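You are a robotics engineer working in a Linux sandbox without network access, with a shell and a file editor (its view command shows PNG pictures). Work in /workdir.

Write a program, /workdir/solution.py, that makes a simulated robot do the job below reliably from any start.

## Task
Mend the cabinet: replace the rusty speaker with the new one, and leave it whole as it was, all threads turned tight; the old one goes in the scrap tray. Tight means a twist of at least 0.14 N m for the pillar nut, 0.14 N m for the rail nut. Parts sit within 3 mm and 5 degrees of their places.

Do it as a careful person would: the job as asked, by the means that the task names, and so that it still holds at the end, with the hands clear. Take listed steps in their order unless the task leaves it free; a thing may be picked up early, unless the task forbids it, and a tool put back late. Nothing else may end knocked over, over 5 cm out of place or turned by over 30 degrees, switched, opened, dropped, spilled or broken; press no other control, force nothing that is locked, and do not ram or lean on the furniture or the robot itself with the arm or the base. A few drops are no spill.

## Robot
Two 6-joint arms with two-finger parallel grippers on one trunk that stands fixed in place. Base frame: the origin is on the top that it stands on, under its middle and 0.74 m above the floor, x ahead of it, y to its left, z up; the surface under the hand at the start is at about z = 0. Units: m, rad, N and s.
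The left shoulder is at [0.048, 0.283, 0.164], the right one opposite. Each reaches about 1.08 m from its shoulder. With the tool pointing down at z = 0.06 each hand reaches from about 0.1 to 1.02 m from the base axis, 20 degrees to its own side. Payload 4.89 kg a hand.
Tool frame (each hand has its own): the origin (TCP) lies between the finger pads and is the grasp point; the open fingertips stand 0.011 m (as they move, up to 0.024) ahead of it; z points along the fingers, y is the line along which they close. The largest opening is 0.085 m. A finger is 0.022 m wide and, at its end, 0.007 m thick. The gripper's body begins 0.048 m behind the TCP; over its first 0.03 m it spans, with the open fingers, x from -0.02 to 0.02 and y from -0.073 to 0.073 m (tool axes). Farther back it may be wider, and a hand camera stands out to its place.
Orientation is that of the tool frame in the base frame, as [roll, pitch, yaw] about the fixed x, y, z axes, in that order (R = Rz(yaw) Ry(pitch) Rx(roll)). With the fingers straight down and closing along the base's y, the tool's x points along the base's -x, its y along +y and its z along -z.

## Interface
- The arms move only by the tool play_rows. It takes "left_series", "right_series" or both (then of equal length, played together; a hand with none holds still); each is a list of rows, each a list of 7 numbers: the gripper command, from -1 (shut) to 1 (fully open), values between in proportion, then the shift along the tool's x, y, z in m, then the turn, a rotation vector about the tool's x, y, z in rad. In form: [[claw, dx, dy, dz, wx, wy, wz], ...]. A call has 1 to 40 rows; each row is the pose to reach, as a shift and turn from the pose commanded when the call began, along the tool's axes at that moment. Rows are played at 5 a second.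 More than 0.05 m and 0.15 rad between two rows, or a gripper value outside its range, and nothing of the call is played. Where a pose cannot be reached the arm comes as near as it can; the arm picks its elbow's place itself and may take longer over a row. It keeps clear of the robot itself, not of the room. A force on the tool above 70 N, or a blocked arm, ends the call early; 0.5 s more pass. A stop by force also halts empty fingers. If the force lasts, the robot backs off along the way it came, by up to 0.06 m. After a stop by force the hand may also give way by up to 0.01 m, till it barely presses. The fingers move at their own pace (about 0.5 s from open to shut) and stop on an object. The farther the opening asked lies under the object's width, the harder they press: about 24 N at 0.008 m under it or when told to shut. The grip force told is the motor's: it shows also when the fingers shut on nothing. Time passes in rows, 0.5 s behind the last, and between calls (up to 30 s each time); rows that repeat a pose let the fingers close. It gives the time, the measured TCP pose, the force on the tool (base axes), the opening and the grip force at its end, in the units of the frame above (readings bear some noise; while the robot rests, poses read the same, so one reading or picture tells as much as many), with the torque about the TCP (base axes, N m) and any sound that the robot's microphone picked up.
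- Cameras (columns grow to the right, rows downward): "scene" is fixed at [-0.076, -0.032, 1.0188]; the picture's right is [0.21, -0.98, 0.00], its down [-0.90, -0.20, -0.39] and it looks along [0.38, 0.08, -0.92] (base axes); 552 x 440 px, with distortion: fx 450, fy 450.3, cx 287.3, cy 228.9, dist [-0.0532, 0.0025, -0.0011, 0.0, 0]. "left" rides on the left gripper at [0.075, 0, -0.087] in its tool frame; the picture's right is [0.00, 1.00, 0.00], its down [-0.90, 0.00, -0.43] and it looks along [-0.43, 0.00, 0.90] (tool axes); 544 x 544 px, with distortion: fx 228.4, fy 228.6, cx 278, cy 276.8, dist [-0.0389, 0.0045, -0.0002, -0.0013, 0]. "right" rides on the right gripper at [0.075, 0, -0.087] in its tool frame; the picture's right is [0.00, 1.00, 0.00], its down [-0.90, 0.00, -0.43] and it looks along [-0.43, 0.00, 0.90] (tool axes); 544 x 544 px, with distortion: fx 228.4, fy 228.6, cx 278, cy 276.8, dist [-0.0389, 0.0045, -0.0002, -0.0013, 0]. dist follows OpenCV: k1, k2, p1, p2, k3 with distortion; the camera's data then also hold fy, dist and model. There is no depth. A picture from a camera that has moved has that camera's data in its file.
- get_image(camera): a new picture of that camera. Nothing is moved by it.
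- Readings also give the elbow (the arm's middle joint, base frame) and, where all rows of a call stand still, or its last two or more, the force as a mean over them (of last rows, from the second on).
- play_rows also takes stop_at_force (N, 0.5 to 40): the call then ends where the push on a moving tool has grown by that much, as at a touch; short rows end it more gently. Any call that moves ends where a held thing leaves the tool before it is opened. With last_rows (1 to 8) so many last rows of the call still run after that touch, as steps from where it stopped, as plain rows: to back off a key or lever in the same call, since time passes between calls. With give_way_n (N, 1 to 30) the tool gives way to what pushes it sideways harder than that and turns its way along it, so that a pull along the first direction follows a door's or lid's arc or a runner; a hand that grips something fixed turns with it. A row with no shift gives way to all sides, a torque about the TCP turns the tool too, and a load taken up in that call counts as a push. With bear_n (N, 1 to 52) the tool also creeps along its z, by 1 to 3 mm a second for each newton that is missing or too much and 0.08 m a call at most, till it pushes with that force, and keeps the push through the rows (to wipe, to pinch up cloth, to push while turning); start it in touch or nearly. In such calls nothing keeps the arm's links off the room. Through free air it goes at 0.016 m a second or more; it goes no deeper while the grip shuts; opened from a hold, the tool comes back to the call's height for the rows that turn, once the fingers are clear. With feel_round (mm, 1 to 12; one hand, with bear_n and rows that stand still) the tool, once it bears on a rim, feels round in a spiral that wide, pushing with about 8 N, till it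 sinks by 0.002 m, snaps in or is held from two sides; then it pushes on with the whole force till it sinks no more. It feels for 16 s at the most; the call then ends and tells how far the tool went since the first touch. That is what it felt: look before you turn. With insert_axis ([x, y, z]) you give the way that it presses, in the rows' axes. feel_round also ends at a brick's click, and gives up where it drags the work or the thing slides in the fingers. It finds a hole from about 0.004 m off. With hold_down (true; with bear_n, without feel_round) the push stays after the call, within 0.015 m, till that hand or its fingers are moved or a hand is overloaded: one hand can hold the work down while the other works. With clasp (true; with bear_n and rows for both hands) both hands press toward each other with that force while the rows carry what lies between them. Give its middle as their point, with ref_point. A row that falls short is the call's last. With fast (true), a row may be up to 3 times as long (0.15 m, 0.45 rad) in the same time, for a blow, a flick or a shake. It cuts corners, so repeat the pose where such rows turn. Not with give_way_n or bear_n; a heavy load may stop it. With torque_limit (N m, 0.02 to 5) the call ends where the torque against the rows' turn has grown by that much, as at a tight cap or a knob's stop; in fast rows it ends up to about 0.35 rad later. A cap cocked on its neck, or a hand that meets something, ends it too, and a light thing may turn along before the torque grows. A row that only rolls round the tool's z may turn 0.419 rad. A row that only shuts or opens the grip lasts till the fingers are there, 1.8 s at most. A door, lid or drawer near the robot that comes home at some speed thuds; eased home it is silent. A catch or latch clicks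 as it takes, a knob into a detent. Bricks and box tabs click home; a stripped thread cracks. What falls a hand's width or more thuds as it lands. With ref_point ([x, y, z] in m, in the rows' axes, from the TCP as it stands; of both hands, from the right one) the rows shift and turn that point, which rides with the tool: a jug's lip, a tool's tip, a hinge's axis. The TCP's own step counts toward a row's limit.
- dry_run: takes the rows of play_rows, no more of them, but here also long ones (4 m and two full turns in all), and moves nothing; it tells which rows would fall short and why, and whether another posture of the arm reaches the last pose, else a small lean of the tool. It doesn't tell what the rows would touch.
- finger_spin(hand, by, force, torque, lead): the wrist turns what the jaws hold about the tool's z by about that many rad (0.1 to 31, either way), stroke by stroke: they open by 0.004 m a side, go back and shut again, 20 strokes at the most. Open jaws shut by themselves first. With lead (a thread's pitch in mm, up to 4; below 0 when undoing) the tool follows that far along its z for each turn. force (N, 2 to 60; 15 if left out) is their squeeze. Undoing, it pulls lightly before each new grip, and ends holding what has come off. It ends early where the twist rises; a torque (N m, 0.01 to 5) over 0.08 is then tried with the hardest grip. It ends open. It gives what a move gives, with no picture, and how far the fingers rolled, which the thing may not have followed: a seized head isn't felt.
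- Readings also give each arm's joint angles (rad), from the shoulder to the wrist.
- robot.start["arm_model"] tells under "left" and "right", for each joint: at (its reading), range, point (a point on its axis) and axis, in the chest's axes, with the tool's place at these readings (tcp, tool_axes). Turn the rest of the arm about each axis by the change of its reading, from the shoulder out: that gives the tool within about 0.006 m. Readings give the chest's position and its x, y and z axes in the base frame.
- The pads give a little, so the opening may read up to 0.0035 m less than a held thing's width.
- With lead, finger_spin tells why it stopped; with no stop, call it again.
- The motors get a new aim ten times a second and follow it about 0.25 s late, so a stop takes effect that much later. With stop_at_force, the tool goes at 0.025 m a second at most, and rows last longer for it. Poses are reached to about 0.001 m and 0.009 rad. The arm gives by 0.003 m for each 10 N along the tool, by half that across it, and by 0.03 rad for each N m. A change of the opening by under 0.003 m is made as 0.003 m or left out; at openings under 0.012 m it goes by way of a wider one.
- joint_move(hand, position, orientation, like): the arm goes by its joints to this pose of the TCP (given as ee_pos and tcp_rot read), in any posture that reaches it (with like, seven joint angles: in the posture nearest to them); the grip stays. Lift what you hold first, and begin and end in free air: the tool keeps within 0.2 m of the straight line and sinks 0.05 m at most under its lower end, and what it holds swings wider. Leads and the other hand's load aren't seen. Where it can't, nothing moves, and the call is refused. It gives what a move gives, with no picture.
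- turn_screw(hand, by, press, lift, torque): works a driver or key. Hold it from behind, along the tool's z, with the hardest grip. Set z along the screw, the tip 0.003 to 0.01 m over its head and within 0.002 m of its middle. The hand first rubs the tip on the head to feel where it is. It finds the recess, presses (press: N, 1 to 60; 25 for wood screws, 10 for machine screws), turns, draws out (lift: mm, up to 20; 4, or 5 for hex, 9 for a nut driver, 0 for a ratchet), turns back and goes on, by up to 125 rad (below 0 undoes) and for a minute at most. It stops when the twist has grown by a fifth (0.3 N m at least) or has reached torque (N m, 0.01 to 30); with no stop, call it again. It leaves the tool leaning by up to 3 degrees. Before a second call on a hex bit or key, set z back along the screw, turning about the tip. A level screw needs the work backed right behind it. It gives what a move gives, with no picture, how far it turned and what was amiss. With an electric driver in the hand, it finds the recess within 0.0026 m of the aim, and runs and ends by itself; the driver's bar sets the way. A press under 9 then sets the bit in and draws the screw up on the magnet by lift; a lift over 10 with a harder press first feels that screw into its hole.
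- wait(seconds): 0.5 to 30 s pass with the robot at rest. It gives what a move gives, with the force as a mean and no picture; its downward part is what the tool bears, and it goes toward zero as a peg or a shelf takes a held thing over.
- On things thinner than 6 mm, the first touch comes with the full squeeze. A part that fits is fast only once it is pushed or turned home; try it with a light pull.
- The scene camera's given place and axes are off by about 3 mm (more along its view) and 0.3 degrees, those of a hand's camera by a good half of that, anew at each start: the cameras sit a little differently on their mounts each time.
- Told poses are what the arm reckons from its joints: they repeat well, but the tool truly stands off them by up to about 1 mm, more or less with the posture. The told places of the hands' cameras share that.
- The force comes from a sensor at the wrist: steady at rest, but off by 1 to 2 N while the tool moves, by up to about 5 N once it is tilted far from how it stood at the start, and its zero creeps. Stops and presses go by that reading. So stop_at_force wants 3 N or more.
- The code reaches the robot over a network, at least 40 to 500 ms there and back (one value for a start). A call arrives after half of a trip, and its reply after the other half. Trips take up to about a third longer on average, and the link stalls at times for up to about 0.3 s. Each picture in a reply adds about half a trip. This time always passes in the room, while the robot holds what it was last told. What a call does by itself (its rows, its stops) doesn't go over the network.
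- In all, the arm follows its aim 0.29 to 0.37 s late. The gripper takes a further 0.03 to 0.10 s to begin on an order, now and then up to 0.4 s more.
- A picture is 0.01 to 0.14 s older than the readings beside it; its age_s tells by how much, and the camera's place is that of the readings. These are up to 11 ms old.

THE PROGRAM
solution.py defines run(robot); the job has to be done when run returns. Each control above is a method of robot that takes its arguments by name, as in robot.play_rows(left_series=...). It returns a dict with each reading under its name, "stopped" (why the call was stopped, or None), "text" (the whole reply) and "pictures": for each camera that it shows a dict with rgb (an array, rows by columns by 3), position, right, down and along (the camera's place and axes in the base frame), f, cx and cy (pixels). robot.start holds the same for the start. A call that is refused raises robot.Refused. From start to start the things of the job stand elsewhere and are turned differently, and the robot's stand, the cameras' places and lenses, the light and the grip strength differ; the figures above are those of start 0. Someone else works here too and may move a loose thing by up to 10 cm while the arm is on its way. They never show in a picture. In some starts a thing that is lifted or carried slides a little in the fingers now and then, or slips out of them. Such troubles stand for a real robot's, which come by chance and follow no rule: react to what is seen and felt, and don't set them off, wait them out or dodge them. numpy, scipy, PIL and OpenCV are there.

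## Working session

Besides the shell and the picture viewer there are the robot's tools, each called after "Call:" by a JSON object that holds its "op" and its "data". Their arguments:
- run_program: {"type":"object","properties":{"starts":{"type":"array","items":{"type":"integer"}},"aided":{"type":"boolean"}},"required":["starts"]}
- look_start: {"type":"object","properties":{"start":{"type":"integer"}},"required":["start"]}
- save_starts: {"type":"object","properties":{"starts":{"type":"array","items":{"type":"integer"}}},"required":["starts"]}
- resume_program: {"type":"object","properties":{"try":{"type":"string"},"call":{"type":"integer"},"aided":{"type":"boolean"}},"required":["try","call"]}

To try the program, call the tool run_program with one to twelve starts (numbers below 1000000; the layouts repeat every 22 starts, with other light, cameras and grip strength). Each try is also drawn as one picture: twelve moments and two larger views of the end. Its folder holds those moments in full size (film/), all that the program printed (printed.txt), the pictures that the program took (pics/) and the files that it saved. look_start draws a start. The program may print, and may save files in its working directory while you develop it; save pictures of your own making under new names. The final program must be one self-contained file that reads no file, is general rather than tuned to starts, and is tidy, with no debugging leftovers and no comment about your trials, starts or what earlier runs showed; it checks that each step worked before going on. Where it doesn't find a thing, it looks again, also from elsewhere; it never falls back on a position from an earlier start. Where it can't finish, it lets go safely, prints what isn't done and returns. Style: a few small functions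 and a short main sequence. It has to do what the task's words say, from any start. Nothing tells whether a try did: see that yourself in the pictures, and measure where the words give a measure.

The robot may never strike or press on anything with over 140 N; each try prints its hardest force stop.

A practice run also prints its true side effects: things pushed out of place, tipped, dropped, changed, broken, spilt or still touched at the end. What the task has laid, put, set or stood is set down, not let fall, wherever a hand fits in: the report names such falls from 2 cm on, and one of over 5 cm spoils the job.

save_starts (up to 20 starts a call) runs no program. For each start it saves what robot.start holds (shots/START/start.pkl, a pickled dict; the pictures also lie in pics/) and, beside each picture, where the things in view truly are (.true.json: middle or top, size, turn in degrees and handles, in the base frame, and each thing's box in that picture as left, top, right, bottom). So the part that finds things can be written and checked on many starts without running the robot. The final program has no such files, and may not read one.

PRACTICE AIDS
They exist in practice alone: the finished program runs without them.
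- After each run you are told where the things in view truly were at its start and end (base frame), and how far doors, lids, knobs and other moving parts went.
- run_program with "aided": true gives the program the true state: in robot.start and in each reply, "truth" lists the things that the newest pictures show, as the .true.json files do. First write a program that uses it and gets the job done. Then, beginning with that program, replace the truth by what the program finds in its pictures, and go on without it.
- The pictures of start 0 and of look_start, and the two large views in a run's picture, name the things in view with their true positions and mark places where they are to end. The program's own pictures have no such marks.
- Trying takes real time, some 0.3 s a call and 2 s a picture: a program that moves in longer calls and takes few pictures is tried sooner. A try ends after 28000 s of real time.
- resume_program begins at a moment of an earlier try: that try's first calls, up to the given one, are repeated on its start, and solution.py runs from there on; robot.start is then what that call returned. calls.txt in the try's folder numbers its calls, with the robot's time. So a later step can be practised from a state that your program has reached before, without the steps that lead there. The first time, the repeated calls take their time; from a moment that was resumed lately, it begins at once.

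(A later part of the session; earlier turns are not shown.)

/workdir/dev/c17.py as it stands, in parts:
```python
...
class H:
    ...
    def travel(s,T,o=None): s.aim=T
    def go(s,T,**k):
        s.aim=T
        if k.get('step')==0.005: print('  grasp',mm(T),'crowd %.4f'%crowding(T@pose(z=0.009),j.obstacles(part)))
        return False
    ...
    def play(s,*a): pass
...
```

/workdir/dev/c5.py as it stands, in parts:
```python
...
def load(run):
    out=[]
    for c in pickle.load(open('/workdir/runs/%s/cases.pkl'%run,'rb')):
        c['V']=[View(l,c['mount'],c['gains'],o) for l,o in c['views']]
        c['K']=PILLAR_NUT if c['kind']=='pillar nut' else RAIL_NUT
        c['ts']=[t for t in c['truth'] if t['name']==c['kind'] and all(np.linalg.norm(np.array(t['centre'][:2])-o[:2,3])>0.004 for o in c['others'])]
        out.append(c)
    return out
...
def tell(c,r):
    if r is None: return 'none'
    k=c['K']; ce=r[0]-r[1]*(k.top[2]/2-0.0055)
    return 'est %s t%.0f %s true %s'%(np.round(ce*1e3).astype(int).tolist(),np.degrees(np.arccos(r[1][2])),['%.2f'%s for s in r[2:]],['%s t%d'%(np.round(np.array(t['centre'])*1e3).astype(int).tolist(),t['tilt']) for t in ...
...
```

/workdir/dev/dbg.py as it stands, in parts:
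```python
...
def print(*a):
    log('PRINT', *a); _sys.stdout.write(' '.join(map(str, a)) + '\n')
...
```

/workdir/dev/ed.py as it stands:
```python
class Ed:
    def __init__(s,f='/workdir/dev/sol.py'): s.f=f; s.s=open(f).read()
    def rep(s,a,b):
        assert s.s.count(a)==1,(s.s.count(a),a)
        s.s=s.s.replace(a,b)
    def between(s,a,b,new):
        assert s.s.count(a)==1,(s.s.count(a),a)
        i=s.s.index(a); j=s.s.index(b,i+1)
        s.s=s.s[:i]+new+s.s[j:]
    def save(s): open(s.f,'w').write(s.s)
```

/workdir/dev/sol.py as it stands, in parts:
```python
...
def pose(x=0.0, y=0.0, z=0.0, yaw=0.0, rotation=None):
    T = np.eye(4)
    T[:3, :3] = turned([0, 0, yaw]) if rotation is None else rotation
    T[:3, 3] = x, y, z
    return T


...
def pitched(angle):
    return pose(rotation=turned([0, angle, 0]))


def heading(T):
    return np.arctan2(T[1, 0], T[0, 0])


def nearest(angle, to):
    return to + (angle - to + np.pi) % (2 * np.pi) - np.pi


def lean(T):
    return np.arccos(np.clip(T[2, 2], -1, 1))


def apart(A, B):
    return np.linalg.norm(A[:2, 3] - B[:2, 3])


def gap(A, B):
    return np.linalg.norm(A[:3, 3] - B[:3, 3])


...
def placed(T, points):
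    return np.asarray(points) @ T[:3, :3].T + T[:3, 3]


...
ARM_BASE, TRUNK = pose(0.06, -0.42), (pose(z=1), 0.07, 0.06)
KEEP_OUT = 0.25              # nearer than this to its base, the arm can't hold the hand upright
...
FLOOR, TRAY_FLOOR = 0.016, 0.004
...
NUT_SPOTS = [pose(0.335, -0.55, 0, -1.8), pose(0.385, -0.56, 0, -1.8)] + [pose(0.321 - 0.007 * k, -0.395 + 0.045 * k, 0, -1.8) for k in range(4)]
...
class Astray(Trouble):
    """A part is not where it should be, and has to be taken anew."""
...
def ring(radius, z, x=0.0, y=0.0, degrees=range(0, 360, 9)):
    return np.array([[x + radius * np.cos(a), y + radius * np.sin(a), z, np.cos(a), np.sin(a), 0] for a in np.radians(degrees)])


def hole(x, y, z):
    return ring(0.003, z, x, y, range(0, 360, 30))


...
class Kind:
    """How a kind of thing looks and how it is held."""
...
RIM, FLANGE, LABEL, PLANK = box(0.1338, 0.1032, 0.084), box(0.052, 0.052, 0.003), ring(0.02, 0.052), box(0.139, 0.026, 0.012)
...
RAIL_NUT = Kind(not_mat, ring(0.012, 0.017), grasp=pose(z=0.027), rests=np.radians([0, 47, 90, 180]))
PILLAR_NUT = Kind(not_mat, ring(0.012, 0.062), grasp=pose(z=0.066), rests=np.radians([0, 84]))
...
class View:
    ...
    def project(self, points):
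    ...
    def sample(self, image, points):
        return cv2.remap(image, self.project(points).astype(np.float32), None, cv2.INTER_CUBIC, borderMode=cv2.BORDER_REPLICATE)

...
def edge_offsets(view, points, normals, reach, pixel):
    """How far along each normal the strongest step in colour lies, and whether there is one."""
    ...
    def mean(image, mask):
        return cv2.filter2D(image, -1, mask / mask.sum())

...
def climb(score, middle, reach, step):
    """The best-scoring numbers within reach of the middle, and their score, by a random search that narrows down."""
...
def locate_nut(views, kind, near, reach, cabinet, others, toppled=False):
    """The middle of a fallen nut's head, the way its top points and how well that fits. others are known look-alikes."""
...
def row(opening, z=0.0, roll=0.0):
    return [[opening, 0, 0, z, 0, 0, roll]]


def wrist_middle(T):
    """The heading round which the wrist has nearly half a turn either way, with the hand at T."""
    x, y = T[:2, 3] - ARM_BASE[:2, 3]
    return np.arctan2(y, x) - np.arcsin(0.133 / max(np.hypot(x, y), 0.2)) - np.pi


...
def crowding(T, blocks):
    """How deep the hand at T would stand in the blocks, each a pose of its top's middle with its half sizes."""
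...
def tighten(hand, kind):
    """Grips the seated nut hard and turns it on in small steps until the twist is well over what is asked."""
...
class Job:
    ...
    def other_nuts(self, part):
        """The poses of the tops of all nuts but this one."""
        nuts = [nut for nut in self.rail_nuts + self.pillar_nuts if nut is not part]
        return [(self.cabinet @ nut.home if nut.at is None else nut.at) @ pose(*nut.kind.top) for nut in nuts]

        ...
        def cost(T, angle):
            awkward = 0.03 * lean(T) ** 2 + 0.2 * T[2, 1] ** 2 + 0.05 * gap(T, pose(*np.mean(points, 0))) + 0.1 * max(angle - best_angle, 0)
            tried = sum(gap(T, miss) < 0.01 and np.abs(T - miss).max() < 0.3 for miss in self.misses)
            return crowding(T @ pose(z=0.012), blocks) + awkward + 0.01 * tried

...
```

View /tmp/m.png

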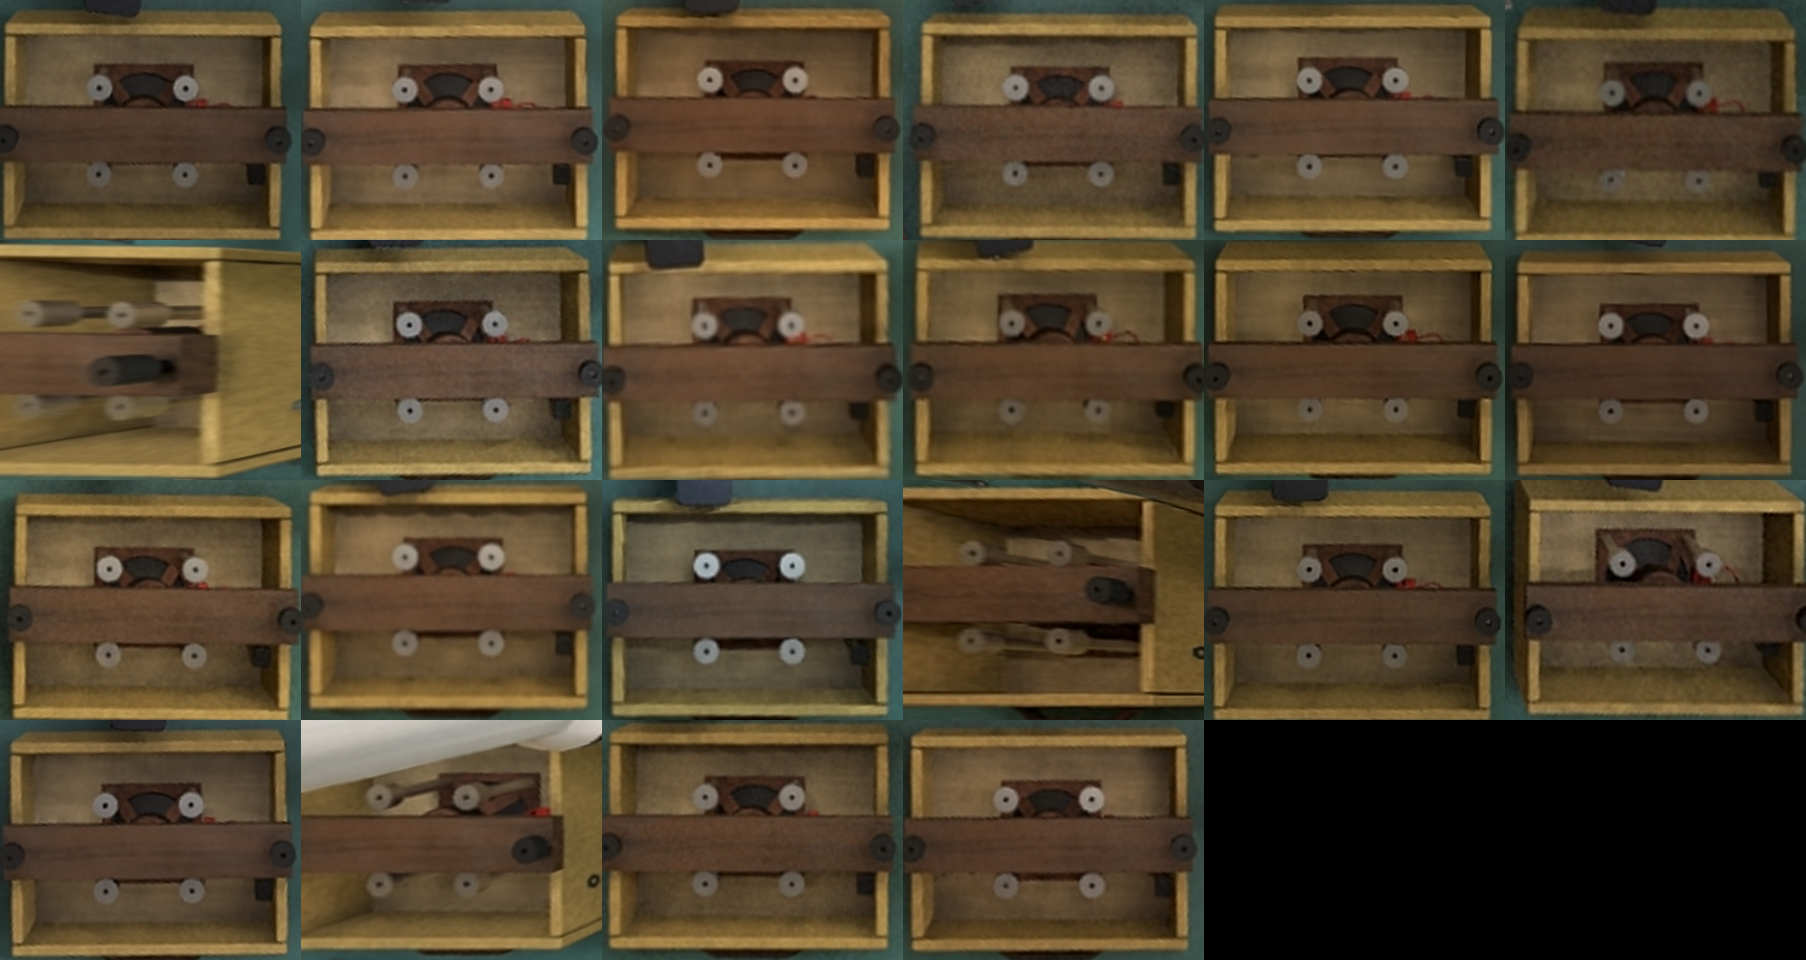

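```bash
cd /workdir/dev; python3 - <<'E'
from ed import Ed
e=Ed()
e.rep('''NUTS = RAIL_NUT, PILLAR_NUT
''','''NUTS = RAIL_NUT, PILLAR_NUT
JACK = pose(0.113, 0.051, 0.064)    # the top of the black socket on the cabinet's end wall
''')
e.rep('''    def other_nuts(self, part):
        """The poses of the tops of all nuts but this one."""
        nuts = [nut for nut in self.rail_nuts + self.pillar_nuts if nut is not part]
        return [(self.cabinet @ nut.home if nut.at is None else nut.at) @ pose(*nut.kind.top) for nut in nuts]
''','''    def look_alikes(self, part):
        """The poses of the tops of the jack and of all nuts but this one."""
        nuts = [nut for nut in self.rail_nuts + self.pillar_nuts if nut is not part]
        tops = [(self.cabinet @ nut.home if nut.at is None else nut.at) @ pose(*nut.kind.top) for nut in nuts]
        return tops + [self.cabinet @ JACK]
''')
e.s=e.s.replace('self.other_nuts(','self.look_alikes(')
e.rep('''    return depth + 30 * max(KEEP_OUT + 0.008 - apart(T @ pose(z=0.25), ARM_BASE), 0)
''','''    return depth


def strain(T):
    """How near the arm is to its limits with the hand at T."""
    wrist = T @ pose(z=0.25)
    room, roll = apart(wrist, ARM_BASE) - KEEP_OUT, abs(nearest(heading(T) - wrist_middle(wrist), 0))
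    return 30 * max(0.008 - room, 0) + 0.1 * max(0.08 - room, 0) + max(roll - 2.7, 0)
''')
e.rep('''            return crowding(T @ pose(z=0.012), blocks) + awkward + 0.01 * tried
''','''            return crowding(T @ pose(z=0.012), blocks) + strain(T) + awkward + 0.01 * tried
''')
e.rep('''        hand.travel(grasp @ pose(z=0.12), part.kind.opening + 0.002)
        if hand.go(grasp @ pose(z=0.003), step=0.005, stop_at_force=5):
            hand.play(row(hand.asked, 0.002))
        self.misses.append(grasp)
''','''        self.misses.append(grasp)
        try:
            hand.travel(grasp @ pose(z=0.12), part.kind.opening + 0.002)
            if hand.go(grasp @ pose(z=0.003), step=0.005, stop_at_force=5):
                hand.play(row(hand.asked, 0.002))
        except Trouble as trouble:
            raise Astray(trouble)
''')
e.save()
E
cat c17.py; cat > c21.py <<'E'
from c5 import *
for run,idx in (('031_start52',[0,2,4]),('031_start56',[0,2]),('031_start63',[0,2])):
    cs=load(run)
    for i in idx:
        c=cs[i]
        r=sol.locate_nut(c['V'],c['K'],c['near'],c['reach'],c['cabinet'],list(c['others'])+[c['cabinet']@JACK],c['reach']<0.05)
        print(run,i,c['reach'],tell(c,r)[:150])
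E
python3 c21.py
```

```text
from t3 import *
import sol,time
class H:
    def __init__(s): s.aim=np.eye(4); s.asked=0.03
    def travel(s,T,o=None): s.aim=T
    def go(s,T,**k):
        s.aim=T
        if k.get('step')==0.005: print('  grasp',mm(T),'crowd %.4f'%crowding(T@pose(z=0.009),j.obstacles(part)))
        return False
    def touch(s,T): s.aim=T; print('  touch',mm(T))
    def hold(s,*a): pass
    def let_go(s,*a): pass
    def play(s,*a): pass
sol.Hand=lambda *a:H()
for cab,rail,i,h,a in [((0.216,-0.031,-109),0,0,[0.278,-0.058,0.0275],[0,0,1.]),((0.185,-0.034,-88),1,5,[0.12,-0.021,0.031],[-0.8,-0.59,0.11]),((0.196,-0.034,-93),1,5,[0.258,-0.149,0.0725],[0,0,1.]),
   ((0.214,-0.002,-88),0,1,[0.382,-0.1,0.0055],[0,0,-1.]),((0.214,-0.002,-88),0,1,[0.37,-0.485,0.0055],[0,0,-1.]),((0.214,-0.002,-88),1,2,[0.36,-0.49,0.0115],[0.86,0.5,0.1]),((0.214,-0.002,-88),1,2,[0.25,-0.3,0.0115],[-0.36,-0.93,0.1]),((0.214,-0.002,-88),1,0,[0.25,-0.3,0.012],[0.52,0.52,0.68]),((0.214,-0.002,-88),1,0,[0.37,-0.485,0.011],[-1,0,0.])]:
    j=sol.Job(None); j.cabinet=pose(*cab[:2],0,np.radians(cab[2])); j.rail.at=RAIL_SPOTS[0] if rail else None
    part=(j.rail_nuts+j.pillar_nuts)[i]
    t=time.time(); print(part.name,h,a); j.turn_up(part,np.array(h),unit(np.array(a))); print('  %.1fs'%(time.time()-t))
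for run,nears in (('../runs/027_start82',[(0.336,-0.549)]),):
    ls=[x for x in looks(run) if 'right_nut' in x[1]]
    vs=[V(f,w) for f,l,a,w in ls]
    print(sol.locate_nut(vs[:3],RAIL_NUT,pose(*nears[0]),0.15,pose(0.2,-0.03),[pose(0.386,-0.56)]))
031_start52 0 0.15 est [223, -116, 103] t90 ['0.39'] true ['[178, -151, 26] t47']
031_start52 2 0.15 est [221, -8, 49] t89 ['0.41'] true ['[178, -151, 26] t47']
031_start52 4 0.15 est [144, -34, 98] t89 ['0.44'] true ['[178, -151, 26] t47']
031_start56 0 0.15 est [277, -8, 37] t90 ['0.35'] true ['[281, -7, 27] t90']
031_start56 2 0.15 est [169, 17, 93] t0 ['0.36'] true ['[281, -7, 27] t90']
031_start63 0 0.15 est [179, -66, 100] t91 ['0.42'] true ['[269, -120, 27] t61']
031_start63 2 0.15 est [255, -45, 40] t92 ['0.34'] true ['[269, -120, 27] t61']
```

```bash
cd /workdir/dev; python3 c17.py 2>&1 | head -40; awk 'length>125{print FILENAME":"NR": "length": "$0}' sol.py; python3 -m pyflakes sol.py 2>&1 | head
```

```text
rail nut [0.278, -0.058, 0.0275] [0, 0, 1.0]
  grasp (278.5 -58.1 30.5 | 0.00 -10.31 165.00) crowd 0.0207
  touch (370.5 -485.0 6.5 | 0.00 -10.31 180.00)
  1.9s
pillar nut [0.12, -0.021, 0.031] [-0.8, -0.59, 0.11]
  grasp (121.0 -19.8 33.6 | -8.92 29.04 32.92) crowd 0.0287
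  touch (344.5 -485.0 12.0 | 0.00 0.00 180.00)
  2.4s
pillar nut [0.258, -0.149, 0.0725] [0, 0, 1.0]
  grasp (258.8 -149.0 75.4 | 0.00 -15.47 180.00) crowd 0.0243
  touch (370.8 -485.0 51.4 | 0.00 -15.47 180.00)
  1.0s
rail nut [0.382, -0.1, 0.0055] [0, 0, -1.0]
  grasp (382.2 -100.1 8.5 | 0.00 4.67 -22.50) crowd 0.0000
  touch (372.3 -485.0 5.4 | 0.00 -51.57 180.00)
  0.6s
rail nut [0.37, -0.485, 0.0055] [0, 0, -1.0]
  grasp (370.2 -483.5 8.1 | 0.00 30.46 82.50) crowd 0.0000
  touch (372.3 -485.0 5.4 | 0.00 -51.57 180.00)
  0.5s
pillar nut [0.36, -0.49, 0.0115] [0.86, 0.5, 0.1]
  grasp (361.4 -489.2 14.0 | -0.34 32.69 29.96) crowd 0.0000
  touch (372.3 -485.0 50.4 | 0.00 -51.57 180.00)
  0.2s
pillar nut [0.25, -0.3, 0.0115] [-0.36, -0.93, 0.1]
  grasp (265.6 -259.7 10.1 | -0.56 18.38 68.71) crowd 0.0000
  touch (344.5 -485.0 12.0 | 0.00 0.00 180.00)
  2.3s
rail nut [0.25, -0.3, 0.012] [0.52, 0.52, 0.68]
  grasp (250.8 -299.2 14.8 | 0.43 -21.46 -135.53) crowd 0.0000
  touch (371.3 -485.0 6.2 | 0.00 25.78 0.00)
  0.4s
rail nut [0.37, -0.485, 0.011] [-1, 0, 0.0]
  grasp (369.3 -485.0 13.9 | 0.00 12.65 180.00) crowd 0.0000
  touch (372.3 -485.0 5.4 | 0.00 -51.57 180.00)
  0.2s
[array([ 0.3366874 , -0.54919921,  0.0115    ]), array([0., 0., 1.]), np.float64(0.5436338159691367)]
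sol.py:85: 145: NUT_SPOTS = [pose(0.335, -0.55, 0, -1.8), pose(0.385, -0.56, 0, -1.8)] + [pose(0.321 - 0.007 * k, -0.395 + 0.045 * k, 0, -1.8) for k in range(4)]
sol.py:110: 128:     return np.array([[x + radius * np.cos(a), y + radius * np.sin(a), z, np.cos(a), np.sin(a), 0] for a in np.radians(degrees)])
sol.py:193: 133: RAIL = Kind(brown, PLANK, np.vstack([PLANK, hole(0.129, 0, 0.012), hole(-0.129, 0, 0.012)]), True, pose(0.02, 0, 0.023), 0.052, 0.07)
sol.py:195: 138: SPEAKER = Kind(blue, LABEL, np.vstack([FLANGE[FLANGE[:, 0] > -0.01], LABEL, CONE, hole(0.042, 0.042, 0.003), hole(0.042, -0.042, 0.003)]),
sol.py:256: 128:         return cv2.remap(image, self.project(points).astype(np.float32), None, cv2.INTER_CUBIC, borderMode=cv2.BORDER_REPLICATE)
sol.py:393: 140:         x = np.vstack([x, np.clip(np.tile(x, (8, 1)) + step * random.normal(size=(8 * keep, len(middle))), middle - reach, middle + reach)])
sol.py:409: 138:         return np.mean([view.sample(mask, points).reshape(len(x), 2, 2, -1).min(1) for view, mask in zip(views, masks)], (0, 3)) @ [1, -1]
sol.py:410: 134:     x, best = climb(score, np.r_[near[:2, 3], 0.065, 0, 0, heading(near)], np.array([0.15, 0.15, 0.065, 0.9, 0.7, 1.0 * kind.oblong]),
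sol.py:445: 141:         seen = [view.sample(mask, (edge[..., :2] + out * edge[..., 2:]) @ plane + head[:, None]) for out in (-0.0015, -0.004, 0.0015, 0.004)]
sol.py:457: 153:     x, best = climb(score, np.r_[near[:2, 3], FLOOR + 0.04, half, 0], np.array([reach, reach, 0.04, half, 4]), np.array([0.008, 0.008, 0.008, 0.3, 0.3]))
sol.py:468: 142:     offsets = [edge_offsets(view, placed(T, far_edge[:, :3]) + top, placed(T, far_edge[:, 3:]), 3, 0.001)[0] for view, T in zip(views, turns)]
sol.py:751: 127:         """Yields the poses at which a thing shows, looking first where it was last seen, then from one place after another."""
sol.py:883: 140:         blocks = [(pose(y=y, z=0.084), 0.134, 0.005) for y in (0.098, -0.098)] + [(pose(x, z=0.084), 0.005, 0.103) for x in (0.128, -0.128)]
sol.py:887: 127:         return [(self.cabinet @ T, x, y) for T, x, y in blocks] + [(T, 0.012, 0.012) for T in self.look_alikes(part)] + [TRUNK]
sol.py:895: 140:             awkward = 0.03 * lean(T) ** 2 + 0.2 * T[2, 1] ** 2 + 0.05 * gap(T, pose(*np.mean(points, 0))) + 0.1 * max(angle - best_angle, 0)
sol.py:900: 152:         ways = [(nut @ pose(yaw=roll) @ pitched(-angle), angle) for roll in np.arange(48) * np.pi / 24 for angle in np.arange(least_angle, np.pi, 0.09)]
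sol.py:901: 142:         grasp, angle = min(((pose(*point) @ T, angle) for T, angle in ways if lean(T) < 0.62 for point in points), key=lambda way: cost(*way))
sol.py:927: 130:         """Turns a fallen nut as far toward upright as the hand can. A lying pillar is first laid where there is room for that."""
sol.py:939: 128:         """Looks for a fallen nut near a place, then farther off. Tells the middle of its head and the pictures that show it."""
sol.py:954: 141:             head, axis = standing or locate_nut(views + close, part.kind, near, 0.02, self.cabinet, self.look_alikes(part), toppled=True)[:2]
python3.13: No module named pyflakes
```

```bash
cd /workdir/dev; grep -n "est \[" ../runs/031_start54/log.txt | tail -2; tail -7 ../runs/031_start54/log.txt | cut -c1-200
python3 - <<'E'
from ed import Ed
e=Ed()
e.rep('max(roll - 2.7, 0)','max(roll - 2.92, 0)')
e.rep('''NUT_SPOTS = [pose(0.335, -0.55, 0, -1.8), pose(0.385, -0.56, 0, -1.8)] + [pose(0.321 - 0.007 * k, -0.395 + 0.045 * k, 0, -1.8) for k in range(4)]
''','''NUT_SPOTS = [pose(0.335, -0.55, 0, -1.8), pose(0.385, -0.56, 0, -1.8)]
NUT_SPOTS += [pose(0.321 - 0.007 * k, -0.395 + 0.045 * k, 0, -1.8) for k in range(4)]
''')
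e.rep('''    return np.array([[x + radius * np.cos(a), y + radius * np.sin(a), z, np.cos(a), np.sin(a), 0] for a in np.radians(degrees)])
''','''    cos, sin = np.cos(np.radians(degrees)), np.sin(np.radians(degrees))
    return np.array([[x + radius * c, y + radius * s, z, c, s, 0] for c, s in zip(cos, sin)])
''')
e.between('RAIL = Kind(brown','OLD_SPEAKER =','''RAIL_EDGES = np.vstack([PLANK, hole(0.129, 0, 0.012), hole(-0.129, 0, 0.012)])
RAIL = Kind(brown, PLANK, RAIL_EDGES, True, pose(0.02, 0, 0.023), 0.052, 0.07)
CONE = ring(0.0436, 0.003, degrees=[a for a in range(-96, 97, 4) if not 30 < abs(a) < 58])
SPEAKER_EDGES = np.vstack([FLANGE[FLANGE[:, 0] > -0.01], LABEL, CONE, hole(0.042, 0.042, 0.003), hole(0.042, -0.042, 0.003)])
SPEAKER = Kind(blue, LABEL, SPEAKER_EDGES, False, pose(z=0.057), 0.056, 0.075)
''')
e.rep('''        return cv2.remap(image, self.project(points).astype(np.float32), None, cv2.INTER_CUBIC, borderMode=cv2.BORDER_REPLICATE)
''','''        return cv2.remap(image, np.float32(self.project(points)), None, cv2.INTER_CUBIC, borderMode=cv2.BORDER_REPLICATE)
''')
e.rep('''        x = np.vstack([x, np.clip(np.tile(x, (8, 1)) + step * random.normal(size=(8 * keep, len(middle))), middle - reach, middle + reach)])
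''','''        varied = np.tile(x, (8, 1)) + step * random.normal(size=(8 * keep, len(middle)))
        x = np.vstack([x, np.clip(varied, middle - reach, middle + reach)])
''')
e.between('''        return np.mean([view.sample(mask, points).reshape''','''    return pose(*x[:3], rotation=Rotation.from_euler("xyz", x[3:])''','''        seen = [view.sample(mask, points).reshape(len(x), 2, 2, -1).min(1) for view, mask in zip(views, masks)]
        return np.mean(seen, (0, 3)) @ [1, -1]
    reach = np.array([0.15, 0.15, 0.065, 0.9, 0.7, 1.0 * kind.oblong])
    x, best = climb(score, np.r_[near[:2, 3], 0.065, 0, 0, heading(near)], reach, np.repeat([0.012, 0.15], 3))
''')
e.rep('''        seen = [view.sample(mask, (edge[..., :2] + out * edge[..., 2:]) @ plane + head[:, None]) for out in (-0.0015, -0.004, 0.0015, 0.004)]
''','''        seen = [view.sample(mask, (edge[..., :2] + out * edge[..., 2:]) @ plane + head[:, None])
                for out in (-0.0015, -0.004, 0.0015, 0.004)]
''')
e.rep('''    x, best = climb(score, np.r_[near[:2, 3], FLOOR + 0.04, half, 0], np.array([reach, reach, 0.04, half, 4]), np.array([0.008, 0.008, 0.008, 0.3, 0.3]))
''','''    x, best = climb(score, np.r_[near[:2, 3], FLOOR + 0.04, half, 0], np.array([reach, reach, 0.04, half, 4]),
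                    np.array([0.008, 0.008, 0.008, 0.3, 0.3]))
''')
e.rep('''    offsets = [edge_offsets(view, placed(T, far_edge[:, :3]) + top, placed(T, far_edge[:, 3:]), 3, 0.001)[0] for view, T in zip(views, turns)]
''','''    offsets = [edge_offsets(view, placed(T, far_edge[:, :3]) + top, placed(T, far_edge[:, 3:]), 3, 0.001)[0]
               for view, T in zip(views, turns)]
''')
e.rep('"""Yields the poses at which a thing shows, looking first where it was last seen, then from one place after another."""','"""Yields the poses at which a thing shows, looking first where it was last seen, then from elsewhere."""')
e.rep('''        blocks = [(pose(y=y, z=0.084), 0.134, 0.005) for y in (0.098, -0.098)] + [(pose(x, z=0.084), 0.005, 0.103) for x in (0.128, -0.128)]
''','''        blocks = [(pose(y=y, z=0.084), 0.134, 0.005) for y in (0.098, -0.098)]
        blocks += [(pose(x, z=0.084), 0.005, 0.103) for x in (0.128, -0.128)]
''')
e.rep('''        return [(self.cabinet @ T, x, y) for T, x, y in blocks] + [(T, 0.012, 0.012) for T in self.look_alikes(part)] + [TRUNK]
''','''        blocks = [(self.cabinet @ T, x, y) for T, x, y in blocks]
        return blocks + [(T, 0.012, 0.012) for T in self.look_alikes(part)] + [TRUNK]
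''')
e.rep('''            awkward = 0.03 * lean(T) ** 2 + 0.2 * T[2, 1] ** 2 + 0.05 * gap(T, pose(*np.mean(points, 0))) + 0.1 * max(angle - best_angle, 0)
''','''            awkward = 0.03 * lean(T) ** 2 + 0.2 * T[2, 1] ** 2 + 0.05 * gap(T, pose(*np.mean(points, 0)))
            awkward += 0.1 * max(angle - best_angle, 0)
''')
e.between('''        ways = [(nut @ pose(yaw=roll)''','''        self.misses.append(grasp)''','''        rolled = [nut @ pose(yaw=roll) for roll in np.arange(48) * np.pi / 24]
        ways = [(T @ pitched(-angle), angle) for T in rolled for angle in np.arange(least_angle, np.pi, 0.09)]
        ways = [(pose(*point) @ T, angle) for T, angle in ways if lean(T) < 0.62 for point in points]
        grasp, angle = min(ways, key=lambda way: cost(*way))
''')
e.rep('"""Turns a fallen nut as far toward upright as the hand can. A lying pillar is first laid where there is room for that."""','"""Turns a fallen nut as far toward upright as the hand can. A lying pillar is first laid where there is room."""')
e.rep('"""Looks for a fallen nut near a place, then farther off. Tells the middle of its head and the pictures that show it."""','"""Looks for a fallen nut near a place, then farther off. Tells where its head is and the pictures that show it."""')
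e.rep('''            head, axis = standing or locate_nut(views + close, part.kind, near, 0.02, self.cabinet, self.look_alikes(part), toppled=True)[:2]
''','''            others = self.look_alikes(part)
            head, axis = standing or locate_nut(views + close, part.kind, near, 0.02, self.cabinet, others, toppled=True)[:2]
''')
e.save()
E
awk 'length>125{print FILENAME":"NR": "length": "$0}' sol.py
python3 - <<'E'
import sys; sys.path.insert(0,'/workdir/dev')
import sol, sol_v8, numpy as np
for k in ('RAIL','SPEAKER','OLD_SPEAKER','CABINET','TRAY'):
    a,b=getattr(sol,k),getattr(sol_v8,k)
    print(k,np.abs(a.edges-b.edges).max(),np.abs(a.outline-b.outline).max(),a.oblong==b.oblong,a.width==b.width,a.opening==b.opening)
print(np.abs(np.array(sol.NUT_SPOTS)-np.array(sol_v8.NUT_SPOTS)).max())
E
sed -i 's/\[0.36,-0.49,0.0115\],\[0.86,0.5,0.1\])/[0.395,-0.485,0.0115],[1,0,0.1]),((0.214,-0.002,-88),1,2,[0.395,-0.49,0.0115],[0.95,-0.3,0.1])/' c17.py; python3 c17.py; python3 c21.py | head -4
```

```text
111:   est [379, -484, 11] t90 s0.45 true [376, -484, 11] t90
123:   est [376, -484, 11] t90 s0.50 true [376, -484, 11] t90
    = bore [373.32, -479.58, 17.0]
    = locate_nut [377.85, -486.34, 11.0] [778.23, -627.98, 0.0] 0.5
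   est [376, -484, 11] t90 s0.50 true [376, -484, 11] t90
83 go.play t200 [375.8,-485.2,199.5] q-1.97 F [0.4,0.8,0.3] T [-0.1,0.05,-0.06] w32.8 g0   
84 go.play t203 [426.0,-524.1,200.1] q-0.75 F [0.3,1.6,-0.1] T [-0.12,0.02,0.1] w32.8 g0   
85 go.play t204 [428.1,-523.5,177.5] q-0.74 F [0.6,1.6,0.8] T [-0.15,0.0,0.12] w32.8 g0   
PRINT FAILED the hand did not get where it was sent
RAIL 0.0 0.0 True True True
SPEAKER 0.0 0.0 True True True
OLD_SPEAKER 0.0 0.0 True True True
CABINET 0.0 0.0 True True True
TRAY 0.0 0.0 True True True
0.0
rail nut [0.278, -0.058, 0.0275] [0, 0, 1.0]
  grasp (278.5 -58.1 30.5 | 0.00 -10.31 165.00) crowd 0.0207
  touch (370.5 -485.0 6.5 | 0.00 -10.31 180.00)
  0.7s
pillar nut [0.12, -0.021, 0.031] [-0.8, -0.59, 0.11]
  grasp (120.8 -20.4 33.8 | -0.36 18.97 36.33) crowd 0.0314
  touch (344.5 -485.0 12.0 | 0.00 0.00 180.00)
  1.9s
pillar nut [0.258, -0.149, 0.0725] [0, 0, 1.0]
  grasp (258.8 -149.0 75.4 | 0.00 -15.47 180.00) crowd 0.0243
  touch (370.8 -485.0 51.4 | 0.00 -15.47 180.00)
  0.7s
rail nut [0.382, -0.1, 0.0055] [0, 0, -1.0]
  grasp (382.2 -100.1 8.5 | 0.00 4.67 -22.50) crowd 0.0000
  touch (372.3 -485.0 5.4 | 0.00 -51.57 180.00)
  0.4s
rail nut [0.37, -0.485, 0.0055] [0, 0, -1.0]
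  grasp (370.2 -483.5 8.1 | 0.00 30.46 82.50) crowd 0.0000
  touch (372.3 -485.0 5.4 | 0.00 -51.57 180.00)
  0.4s
pillar nut [0.395, -0.485, 0.0115] [1, 0, 0.1]
  grasp (396.6 -485.0 14.0 | 0.00 32.72 0.00) crowd 0.0000
  touch (372.3 -485.0 50.4 | 0.00 -51.57 180.00)
  0.2s
pillar nut [0.395, -0.49, 0.0115] [0.95, -0.3, 0.1]
  grasp (396.5 -490.8 14.0 | 9.05 32.33 -11.89) crowd 0.0000
  touch (372.3 -485.0 50.4 | 0.00 -51.57 180.00)
  0.2s
pillar nut [0.25, -0.3, 0.0115] [-0.36, -0.93, 0.1]
  grasp (265.6 -259.7 10.1 | -0.56 18.38 68.71) crowd 0.0000
  touch (344.5 -485.0 12.0 | 0.00 0.00 180.00)
  1.7s
rail nut [0.25, -0.3, 0.012] [0.52, 0.52, 0.68]
  grasp (250.8 -299.2 14.8 | 0.43 -21.46 -135.53) crowd 0.0000
  touch (371.3 -485.0 6.2 | 0.00 25.78 0.00)
  0.2s
rail nut [0.37, -0.485, 0.011] [-1, 0, 0.0]
  grasp (369.3 -485.0 13.9 | 0.00 12.65 180.00) crowd 0.0000
  touch (372.3 -485.0 5.4 | 0.00 -51.57 180.00)
  0.2s
[array([ 0.3366874 , -0.54919921,  0.0115    ]), array([0., 0., 1.]), np.float64(0.5436338159691367)]
031_start52 0 0.15 est [223, -116, 103] t90 ['0.39'] true ['[178, -151, 26] t47']
031_start52 2 0.15 est [221, -8, 49] t89 ['0.41'] true ['[178, -151, 26] t47']
031_start52 4 0.15 est [144, -34, 98] t89 ['0.44'] true ['[178, -151, 26] t47']
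031_start56 0 0.15 est [277, -8, 37] t90 ['0.35'] true ['[281, -7, 27] t90']
```

```bash
cd /workdir/dev; python3 - <<'E'
from ed import Ed
e=Ed()
e.rep('''"""Grips the seated nut hard and turns it on in small steps until the twist is well over what is asked."""''','''"""Grips the seated nut hard and turns it on in small steps until the twist is well over what is asked. Tells it."""''')
e.rep('''        if most > 0.17:
            return
''','''        if most > 0.17:
            return most
''')
e.rep('''            tighten(hand, kind)
''','''            print(f"A {part.name} is tight at {tighten(hand, kind):.2f} N m.")
''')
e.save()
E
cp sol.py sol_v9.py; cp sol.py ../solution.py; python3 -c "import sol"
```

```text
(no output)
```

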